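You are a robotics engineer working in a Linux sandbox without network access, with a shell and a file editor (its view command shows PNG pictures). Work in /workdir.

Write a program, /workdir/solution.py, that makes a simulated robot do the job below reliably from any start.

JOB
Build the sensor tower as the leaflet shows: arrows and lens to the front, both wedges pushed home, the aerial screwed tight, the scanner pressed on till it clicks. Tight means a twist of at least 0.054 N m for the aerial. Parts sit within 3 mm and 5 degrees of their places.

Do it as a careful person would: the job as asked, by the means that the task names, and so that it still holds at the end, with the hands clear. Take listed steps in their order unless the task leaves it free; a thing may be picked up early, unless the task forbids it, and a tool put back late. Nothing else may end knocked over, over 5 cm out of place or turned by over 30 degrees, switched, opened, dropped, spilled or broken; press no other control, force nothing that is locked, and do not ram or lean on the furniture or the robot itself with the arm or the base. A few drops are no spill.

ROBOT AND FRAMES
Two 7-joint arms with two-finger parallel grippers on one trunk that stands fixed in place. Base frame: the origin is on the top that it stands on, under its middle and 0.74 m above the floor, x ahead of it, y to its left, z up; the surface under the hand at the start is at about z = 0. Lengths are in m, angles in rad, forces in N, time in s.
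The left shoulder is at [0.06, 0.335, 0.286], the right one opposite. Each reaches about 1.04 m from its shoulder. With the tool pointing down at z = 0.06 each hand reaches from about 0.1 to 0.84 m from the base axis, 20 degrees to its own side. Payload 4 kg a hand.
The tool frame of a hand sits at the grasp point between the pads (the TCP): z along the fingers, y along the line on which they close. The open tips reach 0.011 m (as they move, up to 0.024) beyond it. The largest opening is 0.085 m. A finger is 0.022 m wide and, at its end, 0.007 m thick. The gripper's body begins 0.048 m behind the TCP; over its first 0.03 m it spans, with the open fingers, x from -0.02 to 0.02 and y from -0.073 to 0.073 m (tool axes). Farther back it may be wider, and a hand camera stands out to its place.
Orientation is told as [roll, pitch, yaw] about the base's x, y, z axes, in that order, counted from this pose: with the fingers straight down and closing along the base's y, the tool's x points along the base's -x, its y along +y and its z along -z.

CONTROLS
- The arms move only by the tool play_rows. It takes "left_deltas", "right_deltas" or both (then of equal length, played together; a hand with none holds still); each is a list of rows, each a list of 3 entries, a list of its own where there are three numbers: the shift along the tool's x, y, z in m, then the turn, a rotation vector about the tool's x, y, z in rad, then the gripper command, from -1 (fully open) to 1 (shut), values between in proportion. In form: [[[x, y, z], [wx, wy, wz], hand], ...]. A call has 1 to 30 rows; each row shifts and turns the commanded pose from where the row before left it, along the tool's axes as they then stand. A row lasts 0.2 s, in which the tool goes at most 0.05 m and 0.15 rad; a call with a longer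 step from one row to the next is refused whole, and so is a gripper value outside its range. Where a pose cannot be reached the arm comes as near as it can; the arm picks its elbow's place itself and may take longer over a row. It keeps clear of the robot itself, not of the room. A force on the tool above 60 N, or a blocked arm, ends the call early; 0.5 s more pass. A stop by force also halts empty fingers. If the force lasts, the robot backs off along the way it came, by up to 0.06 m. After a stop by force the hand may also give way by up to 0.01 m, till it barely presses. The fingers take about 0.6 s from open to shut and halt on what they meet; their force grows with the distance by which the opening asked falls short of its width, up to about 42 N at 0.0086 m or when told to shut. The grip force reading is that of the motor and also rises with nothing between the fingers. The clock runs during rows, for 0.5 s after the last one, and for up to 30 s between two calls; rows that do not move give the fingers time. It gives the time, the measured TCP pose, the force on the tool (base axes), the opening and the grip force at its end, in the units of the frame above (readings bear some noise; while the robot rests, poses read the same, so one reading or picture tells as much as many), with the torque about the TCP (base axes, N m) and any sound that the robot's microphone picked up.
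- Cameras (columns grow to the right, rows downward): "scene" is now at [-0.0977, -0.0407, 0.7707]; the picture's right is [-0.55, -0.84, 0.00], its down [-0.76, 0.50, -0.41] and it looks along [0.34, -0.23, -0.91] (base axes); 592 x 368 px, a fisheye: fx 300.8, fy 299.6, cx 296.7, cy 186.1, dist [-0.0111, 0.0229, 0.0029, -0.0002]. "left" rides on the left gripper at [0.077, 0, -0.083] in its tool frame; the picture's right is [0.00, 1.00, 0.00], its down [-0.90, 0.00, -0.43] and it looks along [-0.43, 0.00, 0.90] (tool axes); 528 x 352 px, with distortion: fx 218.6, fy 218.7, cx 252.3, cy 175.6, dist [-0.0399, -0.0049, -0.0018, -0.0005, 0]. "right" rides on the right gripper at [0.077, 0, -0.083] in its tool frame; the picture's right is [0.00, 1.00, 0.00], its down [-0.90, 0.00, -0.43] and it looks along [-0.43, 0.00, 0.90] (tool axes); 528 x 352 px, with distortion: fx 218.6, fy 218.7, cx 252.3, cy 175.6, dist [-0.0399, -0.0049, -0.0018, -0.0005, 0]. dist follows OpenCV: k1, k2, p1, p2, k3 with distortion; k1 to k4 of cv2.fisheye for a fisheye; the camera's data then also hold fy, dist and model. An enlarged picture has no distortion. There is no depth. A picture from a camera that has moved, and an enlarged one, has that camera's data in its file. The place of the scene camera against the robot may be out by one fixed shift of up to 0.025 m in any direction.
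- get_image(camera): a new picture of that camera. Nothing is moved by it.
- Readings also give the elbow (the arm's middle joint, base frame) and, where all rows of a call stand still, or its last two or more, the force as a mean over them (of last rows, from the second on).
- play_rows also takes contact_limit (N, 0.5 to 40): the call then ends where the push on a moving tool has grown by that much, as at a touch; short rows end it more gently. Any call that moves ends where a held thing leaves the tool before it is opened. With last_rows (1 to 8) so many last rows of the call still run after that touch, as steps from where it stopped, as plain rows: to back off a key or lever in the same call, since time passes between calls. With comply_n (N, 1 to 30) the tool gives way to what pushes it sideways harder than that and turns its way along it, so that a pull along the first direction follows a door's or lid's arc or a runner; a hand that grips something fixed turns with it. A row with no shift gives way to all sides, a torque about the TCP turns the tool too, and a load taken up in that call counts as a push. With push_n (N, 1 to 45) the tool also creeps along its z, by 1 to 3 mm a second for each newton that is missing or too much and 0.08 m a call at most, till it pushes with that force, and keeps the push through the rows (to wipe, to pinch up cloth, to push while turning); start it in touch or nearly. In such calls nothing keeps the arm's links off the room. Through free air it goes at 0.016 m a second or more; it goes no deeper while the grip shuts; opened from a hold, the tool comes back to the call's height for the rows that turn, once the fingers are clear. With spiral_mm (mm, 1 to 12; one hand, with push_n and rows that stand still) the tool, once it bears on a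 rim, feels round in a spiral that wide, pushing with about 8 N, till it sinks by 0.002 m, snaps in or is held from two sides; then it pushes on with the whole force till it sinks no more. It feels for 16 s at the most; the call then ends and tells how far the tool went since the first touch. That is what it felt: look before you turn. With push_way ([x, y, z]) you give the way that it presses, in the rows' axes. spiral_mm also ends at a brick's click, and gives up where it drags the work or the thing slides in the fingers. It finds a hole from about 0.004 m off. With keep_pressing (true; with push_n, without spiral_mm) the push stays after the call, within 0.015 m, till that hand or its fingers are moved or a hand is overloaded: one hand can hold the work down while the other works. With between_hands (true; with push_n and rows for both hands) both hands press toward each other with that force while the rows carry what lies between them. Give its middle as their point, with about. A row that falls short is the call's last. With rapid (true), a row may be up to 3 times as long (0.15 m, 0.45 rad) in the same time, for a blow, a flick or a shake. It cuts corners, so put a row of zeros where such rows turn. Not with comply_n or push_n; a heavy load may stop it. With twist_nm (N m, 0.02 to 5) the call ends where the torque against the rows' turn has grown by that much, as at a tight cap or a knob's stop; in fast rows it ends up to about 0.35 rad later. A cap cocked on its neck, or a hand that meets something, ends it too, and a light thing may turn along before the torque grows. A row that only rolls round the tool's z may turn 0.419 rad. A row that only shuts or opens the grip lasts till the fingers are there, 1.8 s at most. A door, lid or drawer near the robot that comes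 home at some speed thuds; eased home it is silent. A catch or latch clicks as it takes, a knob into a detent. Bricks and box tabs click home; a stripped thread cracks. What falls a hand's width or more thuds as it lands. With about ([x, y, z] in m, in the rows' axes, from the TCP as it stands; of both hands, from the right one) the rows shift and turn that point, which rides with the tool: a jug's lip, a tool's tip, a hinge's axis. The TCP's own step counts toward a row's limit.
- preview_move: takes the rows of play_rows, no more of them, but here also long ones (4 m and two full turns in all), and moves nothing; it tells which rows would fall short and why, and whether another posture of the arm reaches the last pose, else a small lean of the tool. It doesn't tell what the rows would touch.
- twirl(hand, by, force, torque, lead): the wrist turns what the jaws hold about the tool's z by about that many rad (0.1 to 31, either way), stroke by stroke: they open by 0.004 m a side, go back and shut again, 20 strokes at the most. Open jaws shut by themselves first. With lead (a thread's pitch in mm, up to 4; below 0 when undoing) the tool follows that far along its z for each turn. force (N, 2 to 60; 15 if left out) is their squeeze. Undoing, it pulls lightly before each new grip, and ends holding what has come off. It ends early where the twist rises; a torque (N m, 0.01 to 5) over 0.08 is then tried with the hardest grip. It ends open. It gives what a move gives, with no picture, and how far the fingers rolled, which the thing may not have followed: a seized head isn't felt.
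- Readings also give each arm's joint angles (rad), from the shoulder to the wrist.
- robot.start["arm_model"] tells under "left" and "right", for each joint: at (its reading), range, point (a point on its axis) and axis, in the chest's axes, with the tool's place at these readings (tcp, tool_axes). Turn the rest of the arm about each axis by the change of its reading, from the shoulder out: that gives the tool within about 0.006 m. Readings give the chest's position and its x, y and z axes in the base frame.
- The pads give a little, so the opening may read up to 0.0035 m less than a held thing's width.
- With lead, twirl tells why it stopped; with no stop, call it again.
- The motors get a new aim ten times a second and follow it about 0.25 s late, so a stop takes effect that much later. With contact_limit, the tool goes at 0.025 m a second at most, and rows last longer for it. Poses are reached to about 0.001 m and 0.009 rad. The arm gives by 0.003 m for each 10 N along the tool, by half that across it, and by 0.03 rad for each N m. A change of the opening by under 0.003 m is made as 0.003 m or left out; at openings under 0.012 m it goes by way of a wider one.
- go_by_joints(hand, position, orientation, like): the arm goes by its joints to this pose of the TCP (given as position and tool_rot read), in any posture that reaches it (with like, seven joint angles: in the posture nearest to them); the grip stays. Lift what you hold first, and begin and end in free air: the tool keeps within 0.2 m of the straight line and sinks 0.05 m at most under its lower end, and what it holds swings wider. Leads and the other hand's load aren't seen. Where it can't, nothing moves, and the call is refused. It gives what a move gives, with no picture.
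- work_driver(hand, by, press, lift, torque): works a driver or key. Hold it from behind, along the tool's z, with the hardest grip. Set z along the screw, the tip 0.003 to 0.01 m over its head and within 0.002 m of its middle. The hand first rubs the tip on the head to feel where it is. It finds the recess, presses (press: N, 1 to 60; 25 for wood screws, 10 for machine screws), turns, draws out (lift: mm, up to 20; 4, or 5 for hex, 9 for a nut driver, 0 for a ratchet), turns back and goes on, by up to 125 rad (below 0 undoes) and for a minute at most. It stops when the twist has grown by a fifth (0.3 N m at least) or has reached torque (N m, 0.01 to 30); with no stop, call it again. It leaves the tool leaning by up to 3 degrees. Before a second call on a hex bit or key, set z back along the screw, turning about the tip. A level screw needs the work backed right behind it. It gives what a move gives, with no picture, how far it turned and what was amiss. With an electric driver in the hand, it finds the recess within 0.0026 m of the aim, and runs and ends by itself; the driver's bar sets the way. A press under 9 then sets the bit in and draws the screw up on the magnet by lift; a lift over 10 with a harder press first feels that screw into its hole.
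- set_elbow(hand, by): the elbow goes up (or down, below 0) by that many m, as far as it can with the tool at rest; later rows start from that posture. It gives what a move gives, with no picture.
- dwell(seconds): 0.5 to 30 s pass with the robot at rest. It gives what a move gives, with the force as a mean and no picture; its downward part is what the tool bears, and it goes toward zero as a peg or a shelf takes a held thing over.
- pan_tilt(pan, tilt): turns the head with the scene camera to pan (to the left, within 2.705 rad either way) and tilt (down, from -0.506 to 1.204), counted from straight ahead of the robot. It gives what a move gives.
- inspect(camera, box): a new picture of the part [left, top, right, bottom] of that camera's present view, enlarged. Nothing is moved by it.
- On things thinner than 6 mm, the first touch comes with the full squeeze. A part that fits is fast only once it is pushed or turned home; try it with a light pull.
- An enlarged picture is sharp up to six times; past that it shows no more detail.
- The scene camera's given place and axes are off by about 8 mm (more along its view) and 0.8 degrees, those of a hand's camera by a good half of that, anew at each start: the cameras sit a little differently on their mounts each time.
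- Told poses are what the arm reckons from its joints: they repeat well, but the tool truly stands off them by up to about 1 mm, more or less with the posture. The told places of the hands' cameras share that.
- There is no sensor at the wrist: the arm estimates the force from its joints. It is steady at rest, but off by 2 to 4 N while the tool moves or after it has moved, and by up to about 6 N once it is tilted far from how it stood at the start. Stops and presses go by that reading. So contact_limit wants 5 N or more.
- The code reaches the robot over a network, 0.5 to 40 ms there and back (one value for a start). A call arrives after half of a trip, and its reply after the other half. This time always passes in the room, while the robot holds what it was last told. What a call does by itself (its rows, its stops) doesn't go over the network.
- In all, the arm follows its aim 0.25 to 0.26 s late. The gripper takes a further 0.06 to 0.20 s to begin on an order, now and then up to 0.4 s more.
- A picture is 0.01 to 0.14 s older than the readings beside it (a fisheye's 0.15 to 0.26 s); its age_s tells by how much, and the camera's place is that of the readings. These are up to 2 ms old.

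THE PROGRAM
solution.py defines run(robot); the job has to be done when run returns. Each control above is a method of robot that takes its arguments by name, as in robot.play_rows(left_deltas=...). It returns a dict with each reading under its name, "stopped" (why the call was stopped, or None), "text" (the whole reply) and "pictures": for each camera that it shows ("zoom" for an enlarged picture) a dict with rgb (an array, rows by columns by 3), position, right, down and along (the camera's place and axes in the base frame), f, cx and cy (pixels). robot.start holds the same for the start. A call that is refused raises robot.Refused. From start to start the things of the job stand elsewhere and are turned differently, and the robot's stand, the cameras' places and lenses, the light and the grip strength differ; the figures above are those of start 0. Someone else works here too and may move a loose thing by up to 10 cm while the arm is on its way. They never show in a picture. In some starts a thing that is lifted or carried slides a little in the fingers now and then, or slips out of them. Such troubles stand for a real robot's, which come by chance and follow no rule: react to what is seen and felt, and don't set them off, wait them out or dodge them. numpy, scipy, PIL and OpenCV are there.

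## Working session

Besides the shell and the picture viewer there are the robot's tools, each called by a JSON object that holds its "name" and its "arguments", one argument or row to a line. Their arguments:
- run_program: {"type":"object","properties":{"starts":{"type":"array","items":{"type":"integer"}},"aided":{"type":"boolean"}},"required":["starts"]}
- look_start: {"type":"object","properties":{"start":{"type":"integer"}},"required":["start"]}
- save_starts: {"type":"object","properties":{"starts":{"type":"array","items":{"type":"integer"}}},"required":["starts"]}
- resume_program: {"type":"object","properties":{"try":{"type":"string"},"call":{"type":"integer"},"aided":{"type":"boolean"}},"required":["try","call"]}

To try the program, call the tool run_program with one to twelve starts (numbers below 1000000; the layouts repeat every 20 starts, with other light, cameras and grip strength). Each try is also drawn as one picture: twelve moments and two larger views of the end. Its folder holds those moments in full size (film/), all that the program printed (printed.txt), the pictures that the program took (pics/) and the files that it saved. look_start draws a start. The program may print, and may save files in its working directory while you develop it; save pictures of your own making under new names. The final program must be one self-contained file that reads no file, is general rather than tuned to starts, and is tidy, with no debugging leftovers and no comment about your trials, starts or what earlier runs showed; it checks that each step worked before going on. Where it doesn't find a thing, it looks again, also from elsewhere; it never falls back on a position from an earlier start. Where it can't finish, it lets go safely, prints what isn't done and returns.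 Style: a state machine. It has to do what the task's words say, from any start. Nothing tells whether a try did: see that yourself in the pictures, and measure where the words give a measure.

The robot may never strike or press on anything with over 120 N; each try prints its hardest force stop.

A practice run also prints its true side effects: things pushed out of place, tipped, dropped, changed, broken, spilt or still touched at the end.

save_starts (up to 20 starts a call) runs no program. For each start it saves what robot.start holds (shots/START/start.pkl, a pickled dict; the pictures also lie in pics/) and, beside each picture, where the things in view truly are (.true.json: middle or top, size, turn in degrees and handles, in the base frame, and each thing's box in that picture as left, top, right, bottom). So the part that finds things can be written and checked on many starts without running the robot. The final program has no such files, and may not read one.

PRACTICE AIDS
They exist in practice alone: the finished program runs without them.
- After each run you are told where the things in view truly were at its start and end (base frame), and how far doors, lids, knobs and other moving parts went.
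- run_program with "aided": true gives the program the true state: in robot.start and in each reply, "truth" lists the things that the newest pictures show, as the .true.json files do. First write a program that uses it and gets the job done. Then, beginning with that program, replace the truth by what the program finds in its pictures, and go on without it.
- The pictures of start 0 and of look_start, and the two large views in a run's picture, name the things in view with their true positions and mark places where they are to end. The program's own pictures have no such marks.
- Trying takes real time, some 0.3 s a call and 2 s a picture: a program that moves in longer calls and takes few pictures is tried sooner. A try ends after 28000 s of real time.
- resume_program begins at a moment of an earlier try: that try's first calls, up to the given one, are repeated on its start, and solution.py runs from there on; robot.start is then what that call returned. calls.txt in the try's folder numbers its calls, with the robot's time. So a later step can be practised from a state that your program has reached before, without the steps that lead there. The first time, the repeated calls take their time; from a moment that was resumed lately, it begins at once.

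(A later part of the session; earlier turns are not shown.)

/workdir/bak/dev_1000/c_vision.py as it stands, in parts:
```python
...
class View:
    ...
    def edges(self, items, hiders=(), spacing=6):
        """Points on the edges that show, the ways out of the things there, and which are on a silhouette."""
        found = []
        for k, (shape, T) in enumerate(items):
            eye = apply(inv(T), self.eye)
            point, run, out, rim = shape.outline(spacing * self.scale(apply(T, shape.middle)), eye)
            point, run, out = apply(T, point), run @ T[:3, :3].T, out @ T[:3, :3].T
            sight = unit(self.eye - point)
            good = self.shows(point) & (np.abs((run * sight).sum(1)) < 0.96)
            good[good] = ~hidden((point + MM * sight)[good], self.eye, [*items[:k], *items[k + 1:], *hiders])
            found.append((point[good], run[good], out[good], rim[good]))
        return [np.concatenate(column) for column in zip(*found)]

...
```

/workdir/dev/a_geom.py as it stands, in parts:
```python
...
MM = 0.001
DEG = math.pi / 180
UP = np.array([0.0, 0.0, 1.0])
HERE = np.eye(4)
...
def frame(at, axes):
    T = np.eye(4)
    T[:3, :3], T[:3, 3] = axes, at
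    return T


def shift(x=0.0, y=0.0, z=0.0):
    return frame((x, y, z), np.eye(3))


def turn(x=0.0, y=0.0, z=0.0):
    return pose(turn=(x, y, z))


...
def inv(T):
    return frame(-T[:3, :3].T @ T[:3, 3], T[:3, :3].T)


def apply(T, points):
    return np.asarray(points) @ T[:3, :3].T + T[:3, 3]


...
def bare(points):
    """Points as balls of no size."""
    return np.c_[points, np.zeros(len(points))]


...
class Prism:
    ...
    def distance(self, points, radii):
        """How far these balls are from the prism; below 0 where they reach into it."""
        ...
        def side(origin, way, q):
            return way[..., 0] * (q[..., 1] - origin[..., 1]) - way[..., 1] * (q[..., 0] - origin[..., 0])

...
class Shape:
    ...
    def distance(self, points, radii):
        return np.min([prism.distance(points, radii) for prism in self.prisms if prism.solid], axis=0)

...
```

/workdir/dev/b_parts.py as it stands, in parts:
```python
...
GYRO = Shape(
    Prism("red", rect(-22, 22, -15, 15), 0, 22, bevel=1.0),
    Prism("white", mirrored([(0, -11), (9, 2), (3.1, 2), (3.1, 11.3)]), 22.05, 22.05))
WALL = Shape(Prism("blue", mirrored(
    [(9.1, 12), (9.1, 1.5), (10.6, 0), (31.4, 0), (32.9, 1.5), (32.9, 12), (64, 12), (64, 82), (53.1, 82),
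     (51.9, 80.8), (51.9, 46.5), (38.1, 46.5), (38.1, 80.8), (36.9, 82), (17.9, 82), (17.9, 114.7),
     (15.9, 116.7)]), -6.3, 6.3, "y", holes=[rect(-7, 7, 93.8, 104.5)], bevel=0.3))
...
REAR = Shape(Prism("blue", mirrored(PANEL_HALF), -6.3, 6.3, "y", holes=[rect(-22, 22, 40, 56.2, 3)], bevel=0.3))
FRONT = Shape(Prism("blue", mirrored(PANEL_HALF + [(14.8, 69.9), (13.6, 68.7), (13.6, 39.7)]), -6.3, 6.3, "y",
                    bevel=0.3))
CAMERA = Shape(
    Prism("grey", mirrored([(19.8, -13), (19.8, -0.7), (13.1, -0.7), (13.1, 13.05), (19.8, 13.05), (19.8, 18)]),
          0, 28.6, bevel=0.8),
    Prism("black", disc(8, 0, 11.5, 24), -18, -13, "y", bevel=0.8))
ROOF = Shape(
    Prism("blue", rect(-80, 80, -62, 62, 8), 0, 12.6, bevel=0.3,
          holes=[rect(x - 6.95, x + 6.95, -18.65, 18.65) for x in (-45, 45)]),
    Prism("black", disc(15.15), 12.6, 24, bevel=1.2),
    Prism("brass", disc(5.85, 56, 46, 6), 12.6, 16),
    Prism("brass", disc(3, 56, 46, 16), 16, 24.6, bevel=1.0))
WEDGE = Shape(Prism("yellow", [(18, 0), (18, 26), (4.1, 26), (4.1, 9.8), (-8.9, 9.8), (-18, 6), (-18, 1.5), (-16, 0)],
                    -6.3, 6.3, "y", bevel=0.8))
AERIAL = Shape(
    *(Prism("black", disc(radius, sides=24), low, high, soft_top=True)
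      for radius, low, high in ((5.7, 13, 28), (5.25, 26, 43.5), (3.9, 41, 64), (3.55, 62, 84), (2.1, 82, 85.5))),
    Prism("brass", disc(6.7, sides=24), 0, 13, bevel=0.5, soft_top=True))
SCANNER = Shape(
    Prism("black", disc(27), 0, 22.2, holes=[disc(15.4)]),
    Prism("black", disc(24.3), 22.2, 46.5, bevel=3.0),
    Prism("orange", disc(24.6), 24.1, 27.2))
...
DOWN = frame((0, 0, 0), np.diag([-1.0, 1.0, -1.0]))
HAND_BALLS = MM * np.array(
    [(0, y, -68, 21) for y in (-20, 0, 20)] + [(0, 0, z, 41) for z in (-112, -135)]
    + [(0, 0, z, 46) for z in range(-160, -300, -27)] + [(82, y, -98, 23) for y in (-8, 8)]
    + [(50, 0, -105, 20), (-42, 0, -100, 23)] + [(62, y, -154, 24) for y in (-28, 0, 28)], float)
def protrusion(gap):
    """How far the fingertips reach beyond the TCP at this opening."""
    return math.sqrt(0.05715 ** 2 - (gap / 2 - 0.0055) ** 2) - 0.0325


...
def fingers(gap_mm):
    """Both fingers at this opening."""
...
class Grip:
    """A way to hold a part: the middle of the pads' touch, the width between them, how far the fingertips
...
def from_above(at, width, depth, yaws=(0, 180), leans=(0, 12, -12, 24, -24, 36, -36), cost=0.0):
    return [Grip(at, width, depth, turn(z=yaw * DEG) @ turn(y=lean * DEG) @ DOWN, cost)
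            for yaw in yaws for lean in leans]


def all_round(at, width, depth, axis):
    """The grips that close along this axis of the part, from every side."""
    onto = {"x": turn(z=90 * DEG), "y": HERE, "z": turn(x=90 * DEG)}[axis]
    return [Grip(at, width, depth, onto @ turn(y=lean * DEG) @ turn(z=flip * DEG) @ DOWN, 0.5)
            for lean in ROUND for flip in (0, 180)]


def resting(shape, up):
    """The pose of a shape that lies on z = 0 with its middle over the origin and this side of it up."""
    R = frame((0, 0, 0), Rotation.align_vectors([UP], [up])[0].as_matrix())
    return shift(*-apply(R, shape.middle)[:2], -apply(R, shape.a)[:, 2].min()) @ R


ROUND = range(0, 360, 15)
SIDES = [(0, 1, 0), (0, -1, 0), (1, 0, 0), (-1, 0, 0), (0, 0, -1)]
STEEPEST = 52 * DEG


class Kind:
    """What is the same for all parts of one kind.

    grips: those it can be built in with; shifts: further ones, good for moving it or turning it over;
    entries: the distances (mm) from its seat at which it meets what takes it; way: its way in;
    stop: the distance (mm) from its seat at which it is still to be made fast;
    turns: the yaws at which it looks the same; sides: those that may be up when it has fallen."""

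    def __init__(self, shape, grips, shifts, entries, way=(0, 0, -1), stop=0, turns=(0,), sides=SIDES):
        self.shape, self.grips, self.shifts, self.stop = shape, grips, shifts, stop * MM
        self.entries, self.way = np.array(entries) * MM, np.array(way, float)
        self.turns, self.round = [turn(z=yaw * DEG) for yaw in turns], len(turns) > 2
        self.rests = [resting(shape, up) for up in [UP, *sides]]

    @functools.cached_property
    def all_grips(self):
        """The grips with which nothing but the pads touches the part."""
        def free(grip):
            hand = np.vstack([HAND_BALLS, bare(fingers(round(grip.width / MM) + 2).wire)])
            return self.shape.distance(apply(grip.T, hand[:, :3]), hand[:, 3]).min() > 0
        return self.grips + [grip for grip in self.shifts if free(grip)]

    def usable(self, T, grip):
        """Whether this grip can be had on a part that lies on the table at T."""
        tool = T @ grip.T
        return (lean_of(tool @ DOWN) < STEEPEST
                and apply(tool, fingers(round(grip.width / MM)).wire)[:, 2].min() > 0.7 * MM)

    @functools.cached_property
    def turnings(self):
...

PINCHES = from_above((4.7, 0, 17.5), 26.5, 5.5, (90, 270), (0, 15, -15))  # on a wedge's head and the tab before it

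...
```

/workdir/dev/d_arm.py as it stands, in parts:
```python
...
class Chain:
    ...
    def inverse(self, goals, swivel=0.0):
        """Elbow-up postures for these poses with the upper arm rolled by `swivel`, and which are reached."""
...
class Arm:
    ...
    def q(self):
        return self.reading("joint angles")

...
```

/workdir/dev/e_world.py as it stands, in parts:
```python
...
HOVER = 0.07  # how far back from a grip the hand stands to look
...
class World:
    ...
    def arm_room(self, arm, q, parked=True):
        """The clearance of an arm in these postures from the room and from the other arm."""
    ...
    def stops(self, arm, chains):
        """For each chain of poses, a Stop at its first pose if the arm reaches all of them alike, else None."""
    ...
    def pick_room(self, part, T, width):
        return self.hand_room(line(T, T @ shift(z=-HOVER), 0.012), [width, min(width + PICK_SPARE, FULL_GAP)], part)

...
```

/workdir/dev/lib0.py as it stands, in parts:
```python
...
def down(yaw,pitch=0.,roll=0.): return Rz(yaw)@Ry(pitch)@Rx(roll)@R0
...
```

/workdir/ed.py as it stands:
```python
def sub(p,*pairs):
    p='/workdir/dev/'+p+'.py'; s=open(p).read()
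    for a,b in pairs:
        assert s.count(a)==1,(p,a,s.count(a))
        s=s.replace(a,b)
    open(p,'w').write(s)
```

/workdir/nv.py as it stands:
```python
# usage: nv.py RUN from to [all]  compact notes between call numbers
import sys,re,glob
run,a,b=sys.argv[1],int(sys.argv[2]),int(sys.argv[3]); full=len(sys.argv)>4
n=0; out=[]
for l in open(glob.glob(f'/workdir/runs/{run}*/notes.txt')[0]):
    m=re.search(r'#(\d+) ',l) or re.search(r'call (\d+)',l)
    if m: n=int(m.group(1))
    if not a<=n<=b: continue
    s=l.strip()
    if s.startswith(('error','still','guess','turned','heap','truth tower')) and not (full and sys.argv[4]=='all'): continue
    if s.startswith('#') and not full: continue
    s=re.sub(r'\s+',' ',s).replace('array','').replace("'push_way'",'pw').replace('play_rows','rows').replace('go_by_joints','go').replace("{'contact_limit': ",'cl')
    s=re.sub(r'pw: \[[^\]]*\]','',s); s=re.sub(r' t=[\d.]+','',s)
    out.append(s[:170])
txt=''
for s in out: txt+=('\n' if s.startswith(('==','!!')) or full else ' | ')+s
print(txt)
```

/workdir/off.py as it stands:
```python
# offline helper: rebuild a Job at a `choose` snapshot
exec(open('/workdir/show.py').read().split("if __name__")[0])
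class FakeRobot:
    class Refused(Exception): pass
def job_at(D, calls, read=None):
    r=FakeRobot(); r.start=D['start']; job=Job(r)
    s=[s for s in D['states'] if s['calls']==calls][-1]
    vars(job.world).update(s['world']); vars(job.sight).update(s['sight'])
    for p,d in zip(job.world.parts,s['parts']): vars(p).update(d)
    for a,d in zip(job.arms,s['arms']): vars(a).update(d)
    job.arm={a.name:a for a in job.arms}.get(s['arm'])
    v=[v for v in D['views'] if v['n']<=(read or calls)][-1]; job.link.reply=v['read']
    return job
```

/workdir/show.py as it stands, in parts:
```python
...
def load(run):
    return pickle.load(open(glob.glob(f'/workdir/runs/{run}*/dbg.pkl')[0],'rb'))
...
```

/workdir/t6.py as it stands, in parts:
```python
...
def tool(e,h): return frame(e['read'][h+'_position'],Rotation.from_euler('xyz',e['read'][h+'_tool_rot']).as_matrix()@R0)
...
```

View /workdir/m.png

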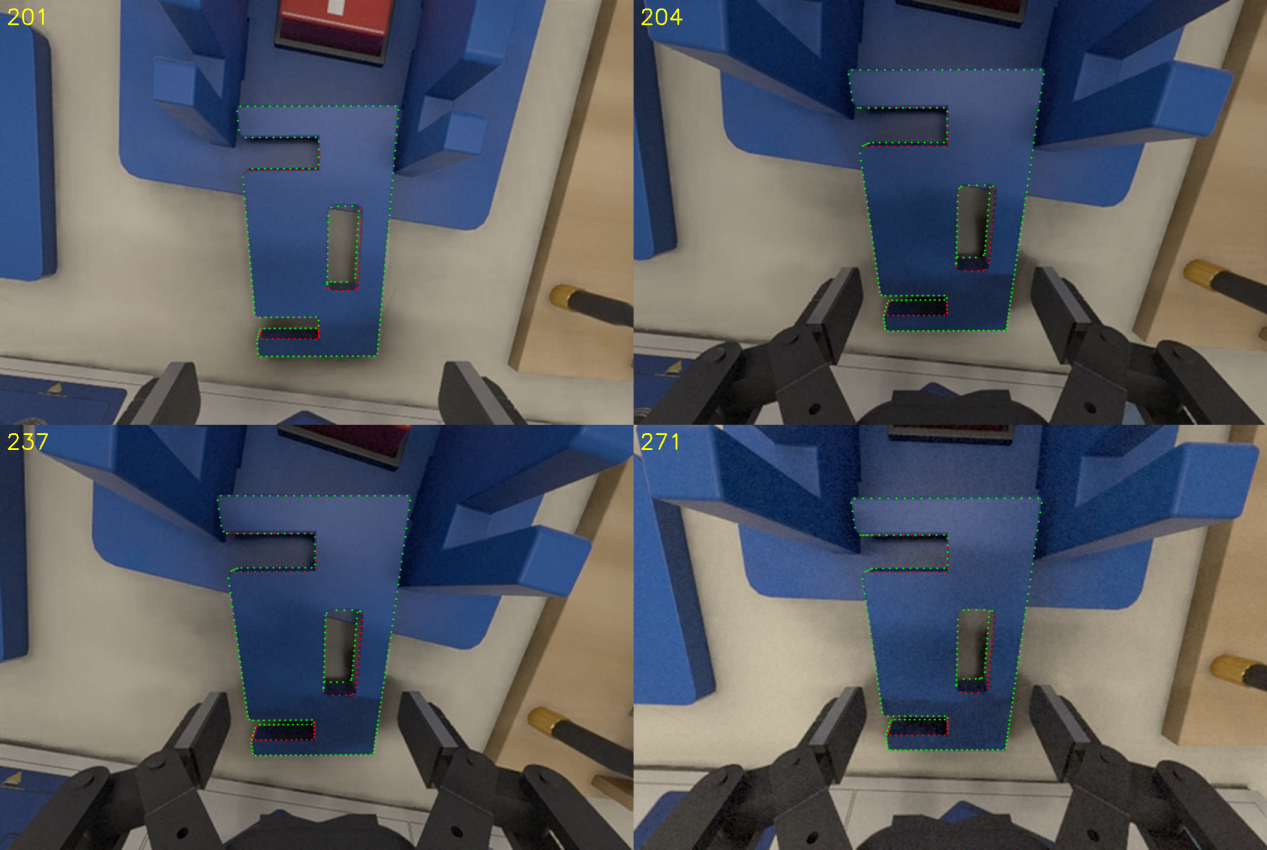

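```bash
cd /workdir && n=$(grep -A5 'no free way' runs/025_start16/notes.txt | grep -o 'call [0-9]*' | head -1 | cut -d' ' -f2); python nv.py 025_start16 $((n-2)) $((n+32)) | cut -c1-330; python nv.py 025_start17 335 350 | grep -A3 '!!' | cut -c1-250; grep -B14 'lower: the hand\|!! the hand was' runs/025_start17/notes.txt | grep -v error| cut -c1-150 | tail -12
```

```text
!! there is no free way | truth laser scanner [0.014, 0.216, 0.024] -67.0 0 [0.0, 0.047]
== recover scanner call 442
== survey scanner call 442
== choose scanner call 450
== search scanner call 450 | tower 0.84 [-0.35 1.13 -0.13 -0.03 0.22 -0.1 ] | hunt [1.82 1.79 1.78 0.83 0.79 0.77 0.74 0.72] 20 | finer [((1.82), ([ 13.7, 215.9, -1.5, -0.5, 1.7, -132.1])), ((1.82), ([ 13.3, 215.1, -1.6, -0. , 0. , -132.2]))] | found [ 13. 215. 22.] 0 truth [([0.014, 0.216, 0.024], 0)]
== search scanner call 457
== search scanner call 457 | tower 0.79 [-1.72 -0.2 -0.06 0.21 0.16 0.05] | hunt [] 0 | found False False truth [([0.014, 0.216, 0.024], 0)]
== search scanner call 465 | tower 0.83 [-0.08 1.01 0.37 -0.18 -0.24 0.11] | hunt [0.6 0.56 0.54 0.51 0.51 0.48 0.45 0.44] 20 | finer [((0.59), ([ 16.1, -1.3, 231.4, 4.6, -35.6, -35.2])), ((0.3), ([ 4.5, 2.4, 226.6, 0.2, -2.4, -34. ]))] | found False False truth [([0.014, 0.216, 0.024], 0)]
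== search scanner call 473
      #315 t=570.1 go_by_joints right   p=[333.6 -19.2 192.7] F=[-1.4, 3.3, -0.3] gap=0.0084 gf=32.1   
== lower aerial call 315 t=570.1
      #316 view right f=384
      guess 0.4 0.63 [-0.17 -0.02 12.62  0.05 -0.02  0.01]
      turned 0.69 [ -1.49  -0.12  10.91  -0.08 -22.02  -0.01]
   held 0.63 [-0.17 -0.02 12.62  0.05 -0.02  0.01]
      #317 view right f=244
   tower 0.84 [ 0.11 -0.05  0.14  0.    0.02 -0.02]
   mates 0.87 [ 0.05  0.24 -0.03  0.06  0.03  0.14]
      #318 t=572.1 play_rows right 3  p=[333.5 -19.2 206.2] F=[-0.3, 1.5, -1.9] gap=0.0084 gf=31.5   
      #319 t=573.9 play_rows right 6 {'contact_limit': 7} p=[333.6 -18.7 186.2] F=[-0.6, 1.3, 1.0] gap=0.0084 gf=32.1 ['stopped in row 6 (right hand):
!! the hand was stopped: stopped in row 6 (right hand): the force on the tool changed by as much as was asked; the commanded pose now lies on the row'
```

```bash
cd /workdir && for s in 8 10 13 14 15 16 17; do echo "-- $s"; grep -E '^!!|found|^== set_down|^== choose' -A0 runs/025_start$s/notes.txt | grep -v '^--' | sed -e 's/truth.*//' -e 's/== choose.*//' -e 's/ call.*//' -e 's/!! INDUCED drop of the/DROP/' -e 's/!! the \(hand\|arm\) was.*left the tool.*/SLIP/' | tr '\n' ' ' | tr -s ' ' | cut -c1-700; echo; done; grep -A5 '== set_down .* wall' runs/025_start1[0347]/notes.txt | grep -E 'held' | cut -c1-120
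```

```text
-- 8
 DROP gyro module in lift found [ 68. -90. 11.] 0 found [ 67. -90. 12.] 0 DROP front panel in lower found [293. 93. 51.] 0 found [293. 93. 52.] 0 DROP camera in lower found [287. 93. 72.] 0 found [287. 92. 72.] 0 DROP right wedge in carry found [ 407. -137. 6.] 138 found [ 407. -137. 7.] 138 == set_down right wedge !! there is no free way !! there is no free way !! there is no free way !! there is no free way !! there is no free way !! there is no free way !! there is no free way !! there is no free way !! there is no free way 

-- 10
 DROP gyro module in carry found [203. 28. 11.] 0 found [203. 28. 12.] 0 !! the gyro module isn't between the fingers found [174. 111. 11.] 0 found [173. 111. 12.] 0 DROP left wall in carry found [459. 249. 75.] 32 found [460. 250. 77.] 41 SLIP found [409. -83. 13.] 0 found [410. -82. 14.] 0 

-- 13
 DROP right wall in carry found [414. 122. 66.] 20 found [414. 122. 68.] 20 DROP left wedge in lower found [241. -34. 15.] 91 found [241. -33. 16.] 90 == set_down left wedge == set_down left wedge == set_down left wedge == set_down left wedge !! the left wedge isn't seen in the hand == set_down left wedge !! the left wedge isn't seen in the hand == set_down left wedge !! the left wedge isn't seen in the hand SLIP found [157. -83. 7.] 90 found [157. -83. 8.] 90 SLIP found [125. -37. 6.] 90 found [125. -37. 8.] 90 SLIP found [125. -55. 6.] 90 found [125. -54. 8.] 90 == set_down left wedge !! the left wedge isn't seen in the hand == set_down left wedge !! the left wedge isn't seen in the hand 

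-- 14
 DROP gyro module in lower found [290. 45. 28.] 0 found [290. 45. 29.] 0 DROP right wall in carry found [297. 10. 75.] 0 found [297. 10. 75.] 0 DROP rear panel in carry found [395. 52. 18.] 89 found [395. 53. 20.] 88 !! the rear panel isn't in the fingers found [391. 55. 19.] 88 found [391. 56. 20.] 87 !! the rear panel isn't in the fingers found [396. 47. 18.] 89 found [396. 47. 19.] 90 SLIP found [382. 49. 21.] 90 found [382. 49. 22.] 90 == set_down rear panel == set_down rear panel !! the rear panel isn't where it was found [ 79. -146. 6.] 90 found [ 78. -145. 6.] 90 !! the rear panel isn't in the fingers found [ 44. -161. 5.] 90 found [ 44. -161. 6.] 90 !! the rear panel isn't in the fin

-- 15
 DROP front panel in lower found [256. 26. 50.] 0 found [256. 26. 52.] 0 SLIP found [ 304. -171. -1.] 180 found [ 304. -171. 12.] 0 

-- 16
 == set_down front panel !! the right wedge isn't in the fingers found [ 177. -294. 13.] 0 found [ 177. -294. 13.] 0 !! the right wedge isn't in the fingers found [ 176. -301. 13.] 1 found [ 176. -301. 13.] 0 !! the right wedge isn't in the fingers found [ 174. -292. 13.] 0 found [ 174. -292. 13.] 0 == set_down right wedge DROP aerial in lower !! there is no free way found [ 13. 215. 22.] 0 found False False found False False found False False found False False found [ 13. 215. 21.] 0 found False False found False False found False False found False False found False False found False False found False False found False False found False False found False False found False False found [ 13. 

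-- 17
 DROP right wall in carry found [354. 195. 64.] 16 found [354. 195. 65.] 17 DROP aerial in lower !! the hand was stopped: stopped in row 6 (right hand): the force on the tool changed by as much as was asked; the commanded pose now lies on the row's line, as far along as the tool got == set_down aerial 
```

```bash
cd /workdir && cat > t33.py <<'E'
exec(open('off.py').read())
D=load('025_start8'); job=job_at(D,357); w=job.world; arm=job.arms[0]
rng=np.random.default_rng(0)
T=[shift(*rng.uniform((0.1,-.3,0.02),(.5,.4,.05)))@turn(z=rng.uniform(0,6.3))@turn(y=rng.choice([-1,0,1])*45*DEG)@DOWN for _ in range(5000)]
t=time.time(); q,ok=arm.chain.inverse(T); print(time.time()-t,ok.mean())
t=time.time(); s=w.stops(arm,[[x,x@shift(z=-HOVER)] for x in T]); print(time.time()-t,np.mean([x is not None for x in s]))
t=time.time(); [w.pick_room(job.world.parts[8],x,0.02) for x in T[:100]]; print((time.time()-t)/100)
t=time.time(); [w.arm_room(arm,x[None]) for x in q[:100]]; print((time.time()-t)/100)
print(arm.chain.limits)
# which lean directions are reachable at a typical spot
for xy in ((0.2,0.0),(0.3,0.2),(0.45,0.0),(0.25,-0.2),(0.45,0.35)):
  for lean in (45,-45):
    T=[shift(*xy,0.03)@turn(z=y*DEG)@turn(y=lean*DEG)@DOWN for y in range(0,360,30)]
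    print(xy,lean,[''.join('#' if x else '.' for x in w.stops(a,[[x,x@shift(z=-HOVER)] for x in T])) for a in job.arms])
E
python t33.py
```

```text
0.22227048873901367 0.5848
0.8586702346801758 0.6762
0.007855632305145265
0.0007682967185974121
[[-3.05 -2.2  -3.05  0.03 -3.05 -2.04 -3.05]
 [ 3.05  2.2   3.05  2.53  3.05  2.04  3.05]]
(0.2, 0.0) 45 ['##....######', '#######....#']
(0.2, 0.0) -45 ['########....', '#....#######']
(0.3, 0.2) 45 ['###.....####', '.....#######']
(0.3, 0.2) -45 ['..#######...', '######.....#']
(0.45, 0.0) 45 ['.####.####..', '...####.####']
(0.45, 0.0) -45 ['####...####.', '#.####...###']
(0.25, -0.2) 45 ['########....', '#####......#']
(0.25, -0.2) -45 ['##....######', '....#######.']
(0.45, 0.35) 45 ['.####....###', '......#####.']
(0.45, 0.35) -45 ['..#########.', '#####.......']
```

```bash
cd /workdir && cp -r dev bak/dev_1200 && python - <<'E'
exec(open('ed.py').read())
s=open('dev/b_parts.py').read()
a=s.index('def all_round('); b=s.index('PINCHES = ')
s=s[:a]+'''def resting(shape, up):
    """The pose of a shape that lies on z = 0 with its middle over the origin and this side of it up."""
    R = frame((0, 0, 0), Rotation.align_vectors([UP], [up])[0].as_matrix())
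    return shift(*-apply(R, shape.middle)[:2], -apply(R, shape.a)[:, 2].min()) @ R


def steep(tool):
    """Whether a hand at this pose leans too far to work over the table."""
    return tool[2, 2] > -math.cos(62 * DEG)


ROUND = range(0, 360, 15)
SIDES = [(0, 1, 0), (0, -1, 0), (1, 0, 0), (-1, 0, 0)]


class Kind:
    """What is the same for all parts of one kind.

    grips: those it can be built in with; clamps: the places, widths and axes of further ones, to turn it over;
    entries: the distances (mm) from its seat at which it meets what takes it; way: its way in;
    stop: the distance (mm) from its seat at which it is still to be made fast;
    turns: the yaws at which it looks the same; sides: those that may be up when it is laid down."""

    def __init__(self, shape, grips, clamps, entries, way=(0, 0, -1), stop=0, turns=(0,), sides=SIDES):
        self.shape, self.grips, self.clamps, self.stop = shape, grips, clamps, stop * MM
        self.entries, self.way = np.array(entries) * MM, np.array(way, float)
        self.turns, self.round = [turn(z=yaw * DEG) for yaw in turns], len(turns) > 2
        self.rests = [resting(shape, up) for up in [UP, *sides]]
        self.lies = self.rests + [resting(shape, up) for up in [*SIDES, -UP]]

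    def deepest(self, at, width, axes):
        """The deepest grip with these axes that keeps the hand off the part and the table, if it has enough hold."""
        hand = np.vstack([HAND_BALLS, bare(fingers(round(width) + 6).wire)])
        for depth in range(10, -14, -1):
            grip = Grip(at, width, depth, axes, 0.3)
            if (all(steep(T @ grip.T) or apply(T @ grip.T, fingers(round(width)).wire)[:, 2].min() > 1.5 * MM
                    for T in self.lies)
                    and self.shape.distance(apply(grip.T, hand[:, :3]), hand[:, 3]).min() > 1.5 * MM):
                pad = MM * np.mgrid[-10:11:2, 0:1, -35:0:2].reshape(3, -1).T + (0, 0, protrusion(grip.width))
                gaps = [self.shape.distance(apply(grip.T, pad + (0, y, 0)), np.zeros(len(pad)))
                        for y in (-grip.width / 2, grip.width / 2)]
                area = 4 * np.sum(np.max(gaps, axis=0) < 0.8 * MM)
                grip.cost += 50 / (area + 1)
                return grip if area > 45 else None
        return None

    @functools.cached_property
    def all_grips(self):
        """The grips to build it in with, and those on its clamps from every side."""
        onto = {"x": turn(z=90 * DEG), "y": HERE, "z": turn(x=90 * DEG)}
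        found = [self.deepest(at, width, onto[axis] @ turn(y=lean * DEG) @ turn(z=flip * DEG) @ DOWN)
                 for at, width, axis in self.clamps for lean in ROUND for flip in (0, 180)]
        return self.grips + [grip for grip in found if grip]


PANEL_CLAMPS = [((x, 0, 53), 12.6, "y") for x in (-48, 48)] + [((x, 0, 35), 70, "z") for x in (-25, 25)]
KINDS = {
    "gyro": Kind(
        GYRO, from_above((0, 0, 16), 30, 6.5) + from_above((0, 0, 16), 44, 6.5, (90, 270)),
        [((0, 0, 11), width, axis) for width, axis in zip((44, 30, 22), "xyz")], [5.1]),
    "wall": Kind(
        WALL, from_above((0, 0, 107), 12.6, 14),
        [((0, 0, 93), 35.8, "x")] + [((x, 0, 47), 70, "z") for x in (-58, 58)]
        + [((x, 0, 30), 12.6, "y") for x in (-50, 50)], [12], turns=(0, 180)),
    "rear panel": Kind(
        REAR, from_above((0, 0, 60), 12.6, 18), PANEL_CLAMPS + [((0, 0, 35), 70, "z")], [70, 34.5], turns=(0, 180)),
    "front panel": Kind(
        FRONT, from_above((0, 0, 33), 12.6, 7.5, leans=[0])
        + from_above((22, 0, 58), 12.6, 11, cost=0.7) + from_above((-22, 0, 58), 12.6, 11, cost=0.7),
        PANEL_CLAMPS, [70, 34.5], turns=(0, 180)),
    "camera": Kind(
        CAMERA, from_above((0, 2.5, 25), 31, 4), [((0, -3, 14.3), 39.6, "x"), ((0, 2, 14.3), 28.6, "z")], [30],
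        sides=SIDES[1:]),
    "roof": Kind(ROOF, from_above((0, 0, 19), 30.3, 5, ROUND, [0]), [], [35], sides=[]),
    "wedge": Kind(
        WEDGE, from_above((16.5, 0, 16), 12.6, 9),
        [((10, 0, 11), 12.6, "y"), ((11, 0, 13), 26, "z"), ((11, 0, 22), 13.9, "x")],
        [22.1], way=(-1, 0, 0), stop=15, sides=SIDES[:2] + SIDES[3:]),
    "aerial": Kind(
        AERIAL, from_above((0, 0, 32), 11.6, 7, [0], [0]), [((0, 0, 22), 11.6, "y")],
        [8.6, 4], stop=4, turns=ROUND, sides=[(1, 0, 0.04)]),
    "scanner": Kind(
        SCANNER, from_above((0, 0, 37), 48.6, 8), [((0, 0, 15), 54, "y")],
        [11.5], stop=2, turns=ROUND, sides=[(1, 0, 0), (0, 0, -1)]),
}

'''+s[b:]
open('dev/b_parts.py','w').write(s)
E
cat > t34.py <<'E'
exec(open('off.py').read())
for name,k in KINDS.items():
    t=time.time(); G=k.all_grips[len(k.grips):]
    print(name,len(G),round(time.time()-t,1))
    for at,w,ax in k.clamps:
        gs=[g for g in G if np.allclose(g.touch,np.array(at)*MM) and abs(g.width-w*MM)<1e-6][::2]
        i,j={'x':(1,2),'y':(0,2),'z':(0,1)}[ax]
        print('  ',at,ax,' '.join(f"{round(np.degrees(np.arctan2(-g.T[i,2],-g.T[j,2])))}:{(protrusion(g.width)-(inv(g.T)@np.r_[g.touch,1])[2])*1e3:.0f}/{50/(g.cost-0.3):.0f}" for g in gs if round(np.degrees(np.arctan2(-g.T[i,2],-g.T[j,2])))>=0))
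E
python t34.py
```

```text
gyro 144 0.1
   (0, 0, 11) x 0:9/441 15:6/401 30:4/381 45:2/333 60:-1/293 75:10/549 90:10/573 105:10/549 120:0/317 135:2/333 150:4/381 165:6/401 180:9/441
   (0, 0, 11) y 0:9/441 15:6/401 30:4/393 45:2/389 60:-1/389 75:10/677 90:10/705 105:10/677 120:0/409 135:2/389 150:4/393 165:6/401 180:9/441
   (0, 0, 11) z 165:10/581 150:9/601 135:8/625 120:7/649 105:10/737 90:10/705 75:10/737 60:7/649 45:8/625 30:9/601 15:10/581 0:10/573
wall 134 1.5
   (0, 0, 93) x 0:10/449 15:9/449 30:-10/117 45:-5/145 60:-1/157 75:-4/73
   (-58, 0, 47) z 165:2/117 15:2/117 0:4/165
   (58, 0, 47) z 165:2/117 150:-1/81 105:10/189 90:10/169 75:10/189 30:-1/81 15:2/117 0:4/165
   (-50, 0, 30) y 0:10/697 120:-10/781 135:6/705 150:5/633 165:10/649 180:10/617
   (50, 0, 30) y 0:10/697 15:10/713 30:10/713 45:10/649 60:10/597 75:10/557 90:10/529 105:10/557 120:10/593 135:10/597 150:10/633 165:10/645 180:10/617
rear panel 188 1.2
   (-48, 0, 53) y 0:10/617 15:10/625 30:9/649 45:9/709 60:-6/605 150:-1/681 165:10/701 180:10/697
   (48, 0, 53) y 0:10/617 15:10/625 30:10/637 45:10/649 60:10/629 75:10/605 90:10/573 105:10/605 120:10/649 135:10/709 150:10/733 165:10/717 180:10/697
   (-25, 0, 35) z 165:2/205 150:-1/157 135:-5/145 120:-10/157 60:-10/157 45:-5/145 30:-1/157 15:2/205 0:4/265
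   (25, 0, 35) z 165:2/205 150:-1/149 135:-5/93 105:7/313 90:7/309 75:7/313 45:-5/93 30:-1/149 15:2/205 0:4/265
   (0, 0, 35) z 165:2/205 150:-1/157 135:-5/145 120:-10/157 60:-10/157 45:-5/145 30:-1/157 15:2/205 0:4/265
front panel 144 0.6
   (-48, 0, 53) y 0:10/617 15:10/625 30:9/649 45:9/709 60:-6/561 150:-1/681 165:10/701 180:10/697
   (48, 0, 53) y 0:10/617 15:10/625 30:10/637 45:10/649 60:10/629 75:10/605 90:10/573 105:10/605 120:10/649 135:10/709 150:10/733 165:10/717 180:10/697
   (-25, 0, 35) z 165:2/197 150:-1/133 135:-5/65 45:-5/65 30:-1/133 15:2/197 0:4/265
   (25, 0, 35) z 165:2/205 150:-1/149 135:-5/93 105:7/313 90:7/309 75:7/313 45:-5/93 30:-1/149 15:2/205 0:4/265
camera 96 0.2
   (0, -3, 14.3) x 0:10/365 15:10/317 30:7/281 45:7/337 60:6/329 75:10/429 90:10/441 105:10/429 120:6/329 135:7/337 150:7/281 165:10/317 180:10/365
   (0, 2, 14.3) z 165:10/581 150:10/621 135:9/633 120:9/625 105:10/633 90:10/589 75:10/609 60:10/613 45:10/629 30:10/625 15:10/605 0:10/573
roof 0 0.0
wedge 90 0.2
   (10, 0, 11) y 0:9/417 15:6/361 30:4/321 45:2/269 60:-1/201 75:10/369 90:10/349 105:10/385 120:7/349 135:8/353 150:9/369 165:10/385 180:10/401
   (11, 0, 13) z 165:2/145 150:-1/89 105:10/229 90:10/225 75:10/229 30:-1/89 15:2/145 0:4/169
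   (11, 0, 22) x 0:10/197 15:9/197 60:-1/69 75:-0/97
aerial 40 0.2
   (0, 0, 22) y 0:6/105 15:10/161 60:-1/49 75:2/97 90:5/125 105:2/109 120:-1/81 135:-4/77 150:-9/93 165:10/225 180:10/233
scanner 48 0.3
   (0, 0, 15) y 0:10/253 15:10/229 30:9/233 45:8/213 60:7/225 75:10/249 90:10/217 105:10/249 120:10/253 135:10/257 150:10/293 165:10/293 180:10/337
```

```bash
cd /workdir && python - <<'E'
exec(open('ed.py').read())
sub('b_parts',
('''        found = [self.deepest(at, width, onto[axis] @ turn(y=lean * DEG) @ turn(z=flip * DEG) @ DOWN)
                 for at, width, axis in self.clamps for lean in ROUND for flip in (0, 180)]
        return self.grips + [grip for grip in found if grip]
''','''        found = []
        for (at, width, axis), lean, flip in itertools.product(self.clamps, ROUND, (0, 180)):
            axes = onto[axis] @ turn(y=lean * DEG) @ turn(z=flip * DEG) @ DOWN
            grips = filter(None, (self.deepest(at + aside * axes[:3, 0], width, axes) for aside in (0, 5, -5)))
            found += sorted(grips, key=lambda grip: grip.cost + 10 * np.linalg.norm(grip.touch - MM * np.array(at)))[:1]
        return self.grips + found
'''))
s=open('t34.py').read()
s=s.replace("np.allclose(g.touch,np.array(at)*MM)","np.linalg.norm(g.touch-np.array(at)*MM)<0.0081")
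open('t34.py','w').write(s)
E
python t34.py | grep -v -E '^   \(.*(0, 11\) [xyz] 0:9/441|14.3|53\) y|30\) y)'
```

```text
gyro 144 0.3
   (0, 0, 11) z 165:10/581 150:9/601 135:8/625 120:7/649 105:10/737 90:10/705 75:10/737 60:7/649 45:8/625 30:9/601 15:10/581 0:10/573
wall 158 3.8
   (0, 0, 93) x 0:10/449 15:9/449 30:-1/161 45:-5/145 60:-1/157 75:-0/193 90:4/265 105:3/201
   (-58, 0, 47) z 165:3/133 15:3/133 0:4/165
   (58, 0, 47) z 165:2/117 150:2/113 135:0/93 120:-1/77 105:10/189 90:10/169 75:10/189 60:-1/77 45:0/93 30:2/113 15:2/117 0:4/165
rear panel 198 3.2
   (-25, 0, 35) z 165:2/205 150:-1/157 135:-5/145 120:-10/157 60:-10/157 45:-5/145 30:-1/157 15:2/205 0:4/265
   (25, 0, 35) z 165:2/205 150:-1/149 135:0/141 120:-1/129 105:7/313 90:7/309 75:7/313 60:-1/129 45:0/141 30:-1/149 15:2/205 0:4/265
   (0, 0, 35) z 165:2/205 150:-1/157 135:-5/145 120:-10/157 60:-10/157 45:-5/145 30:-1/157 15:2/205 0:4/265
front panel 162 1.7
   (-25, 0, 35) z 165:2/197 150:2/157 135:0/129 120:-1/117 60:-1/117 45:0/129 30:2/157 15:2/197 0:4/265
   (25, 0, 35) z 165:2/205 150:-1/149 135:0/141 120:-1/129 105:7/313 90:7/309 75:7/313 60:-1/129 45:0/141 30:-1/149 15:2/205 0:4/265
camera 96 0.5
roof 0 0.0
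wedge 118 0.5
   (10, 0, 11) y 0:9/417 15:6/361 30:4/321 45:2/269 60:8/345 75:10/369 90:10/349 105:10/385 120:7/349 135:8/353 150:9/369 165:10/385 180:10/401
   (11, 0, 13) z 165:2/145 150:2/133 135:0/109 120:-1/85 105:10/229 90:10/225 75:10/229 60:-1/85 45:0/109 30:2/133 15:2/145 0:4/169
   (11, 0, 22) x 0:10/197 15:9/197 30:-1/53 45:0/81 60:0/85 75:-0/97 90:4/121 105:3/121
aerial 48 0.6
   (0, 0, 22) y 0:6/105 15:10/161 30:0/53 45:1/53 60:2/69 75:3/109 90:5/165 105:1/137 120:-1/81 135:-4/77 150:-9/93 165:10/225 180:10/233
scanner 48 0.7
   (0, 0, 15) y 0:10/253 15:10/229 30:9/233 45:8/213 60:7/225 75:10/249 90:10/217 105:10/249 120:10/253 135:10/257 150:10/293 165:10/293 180:10/337
```

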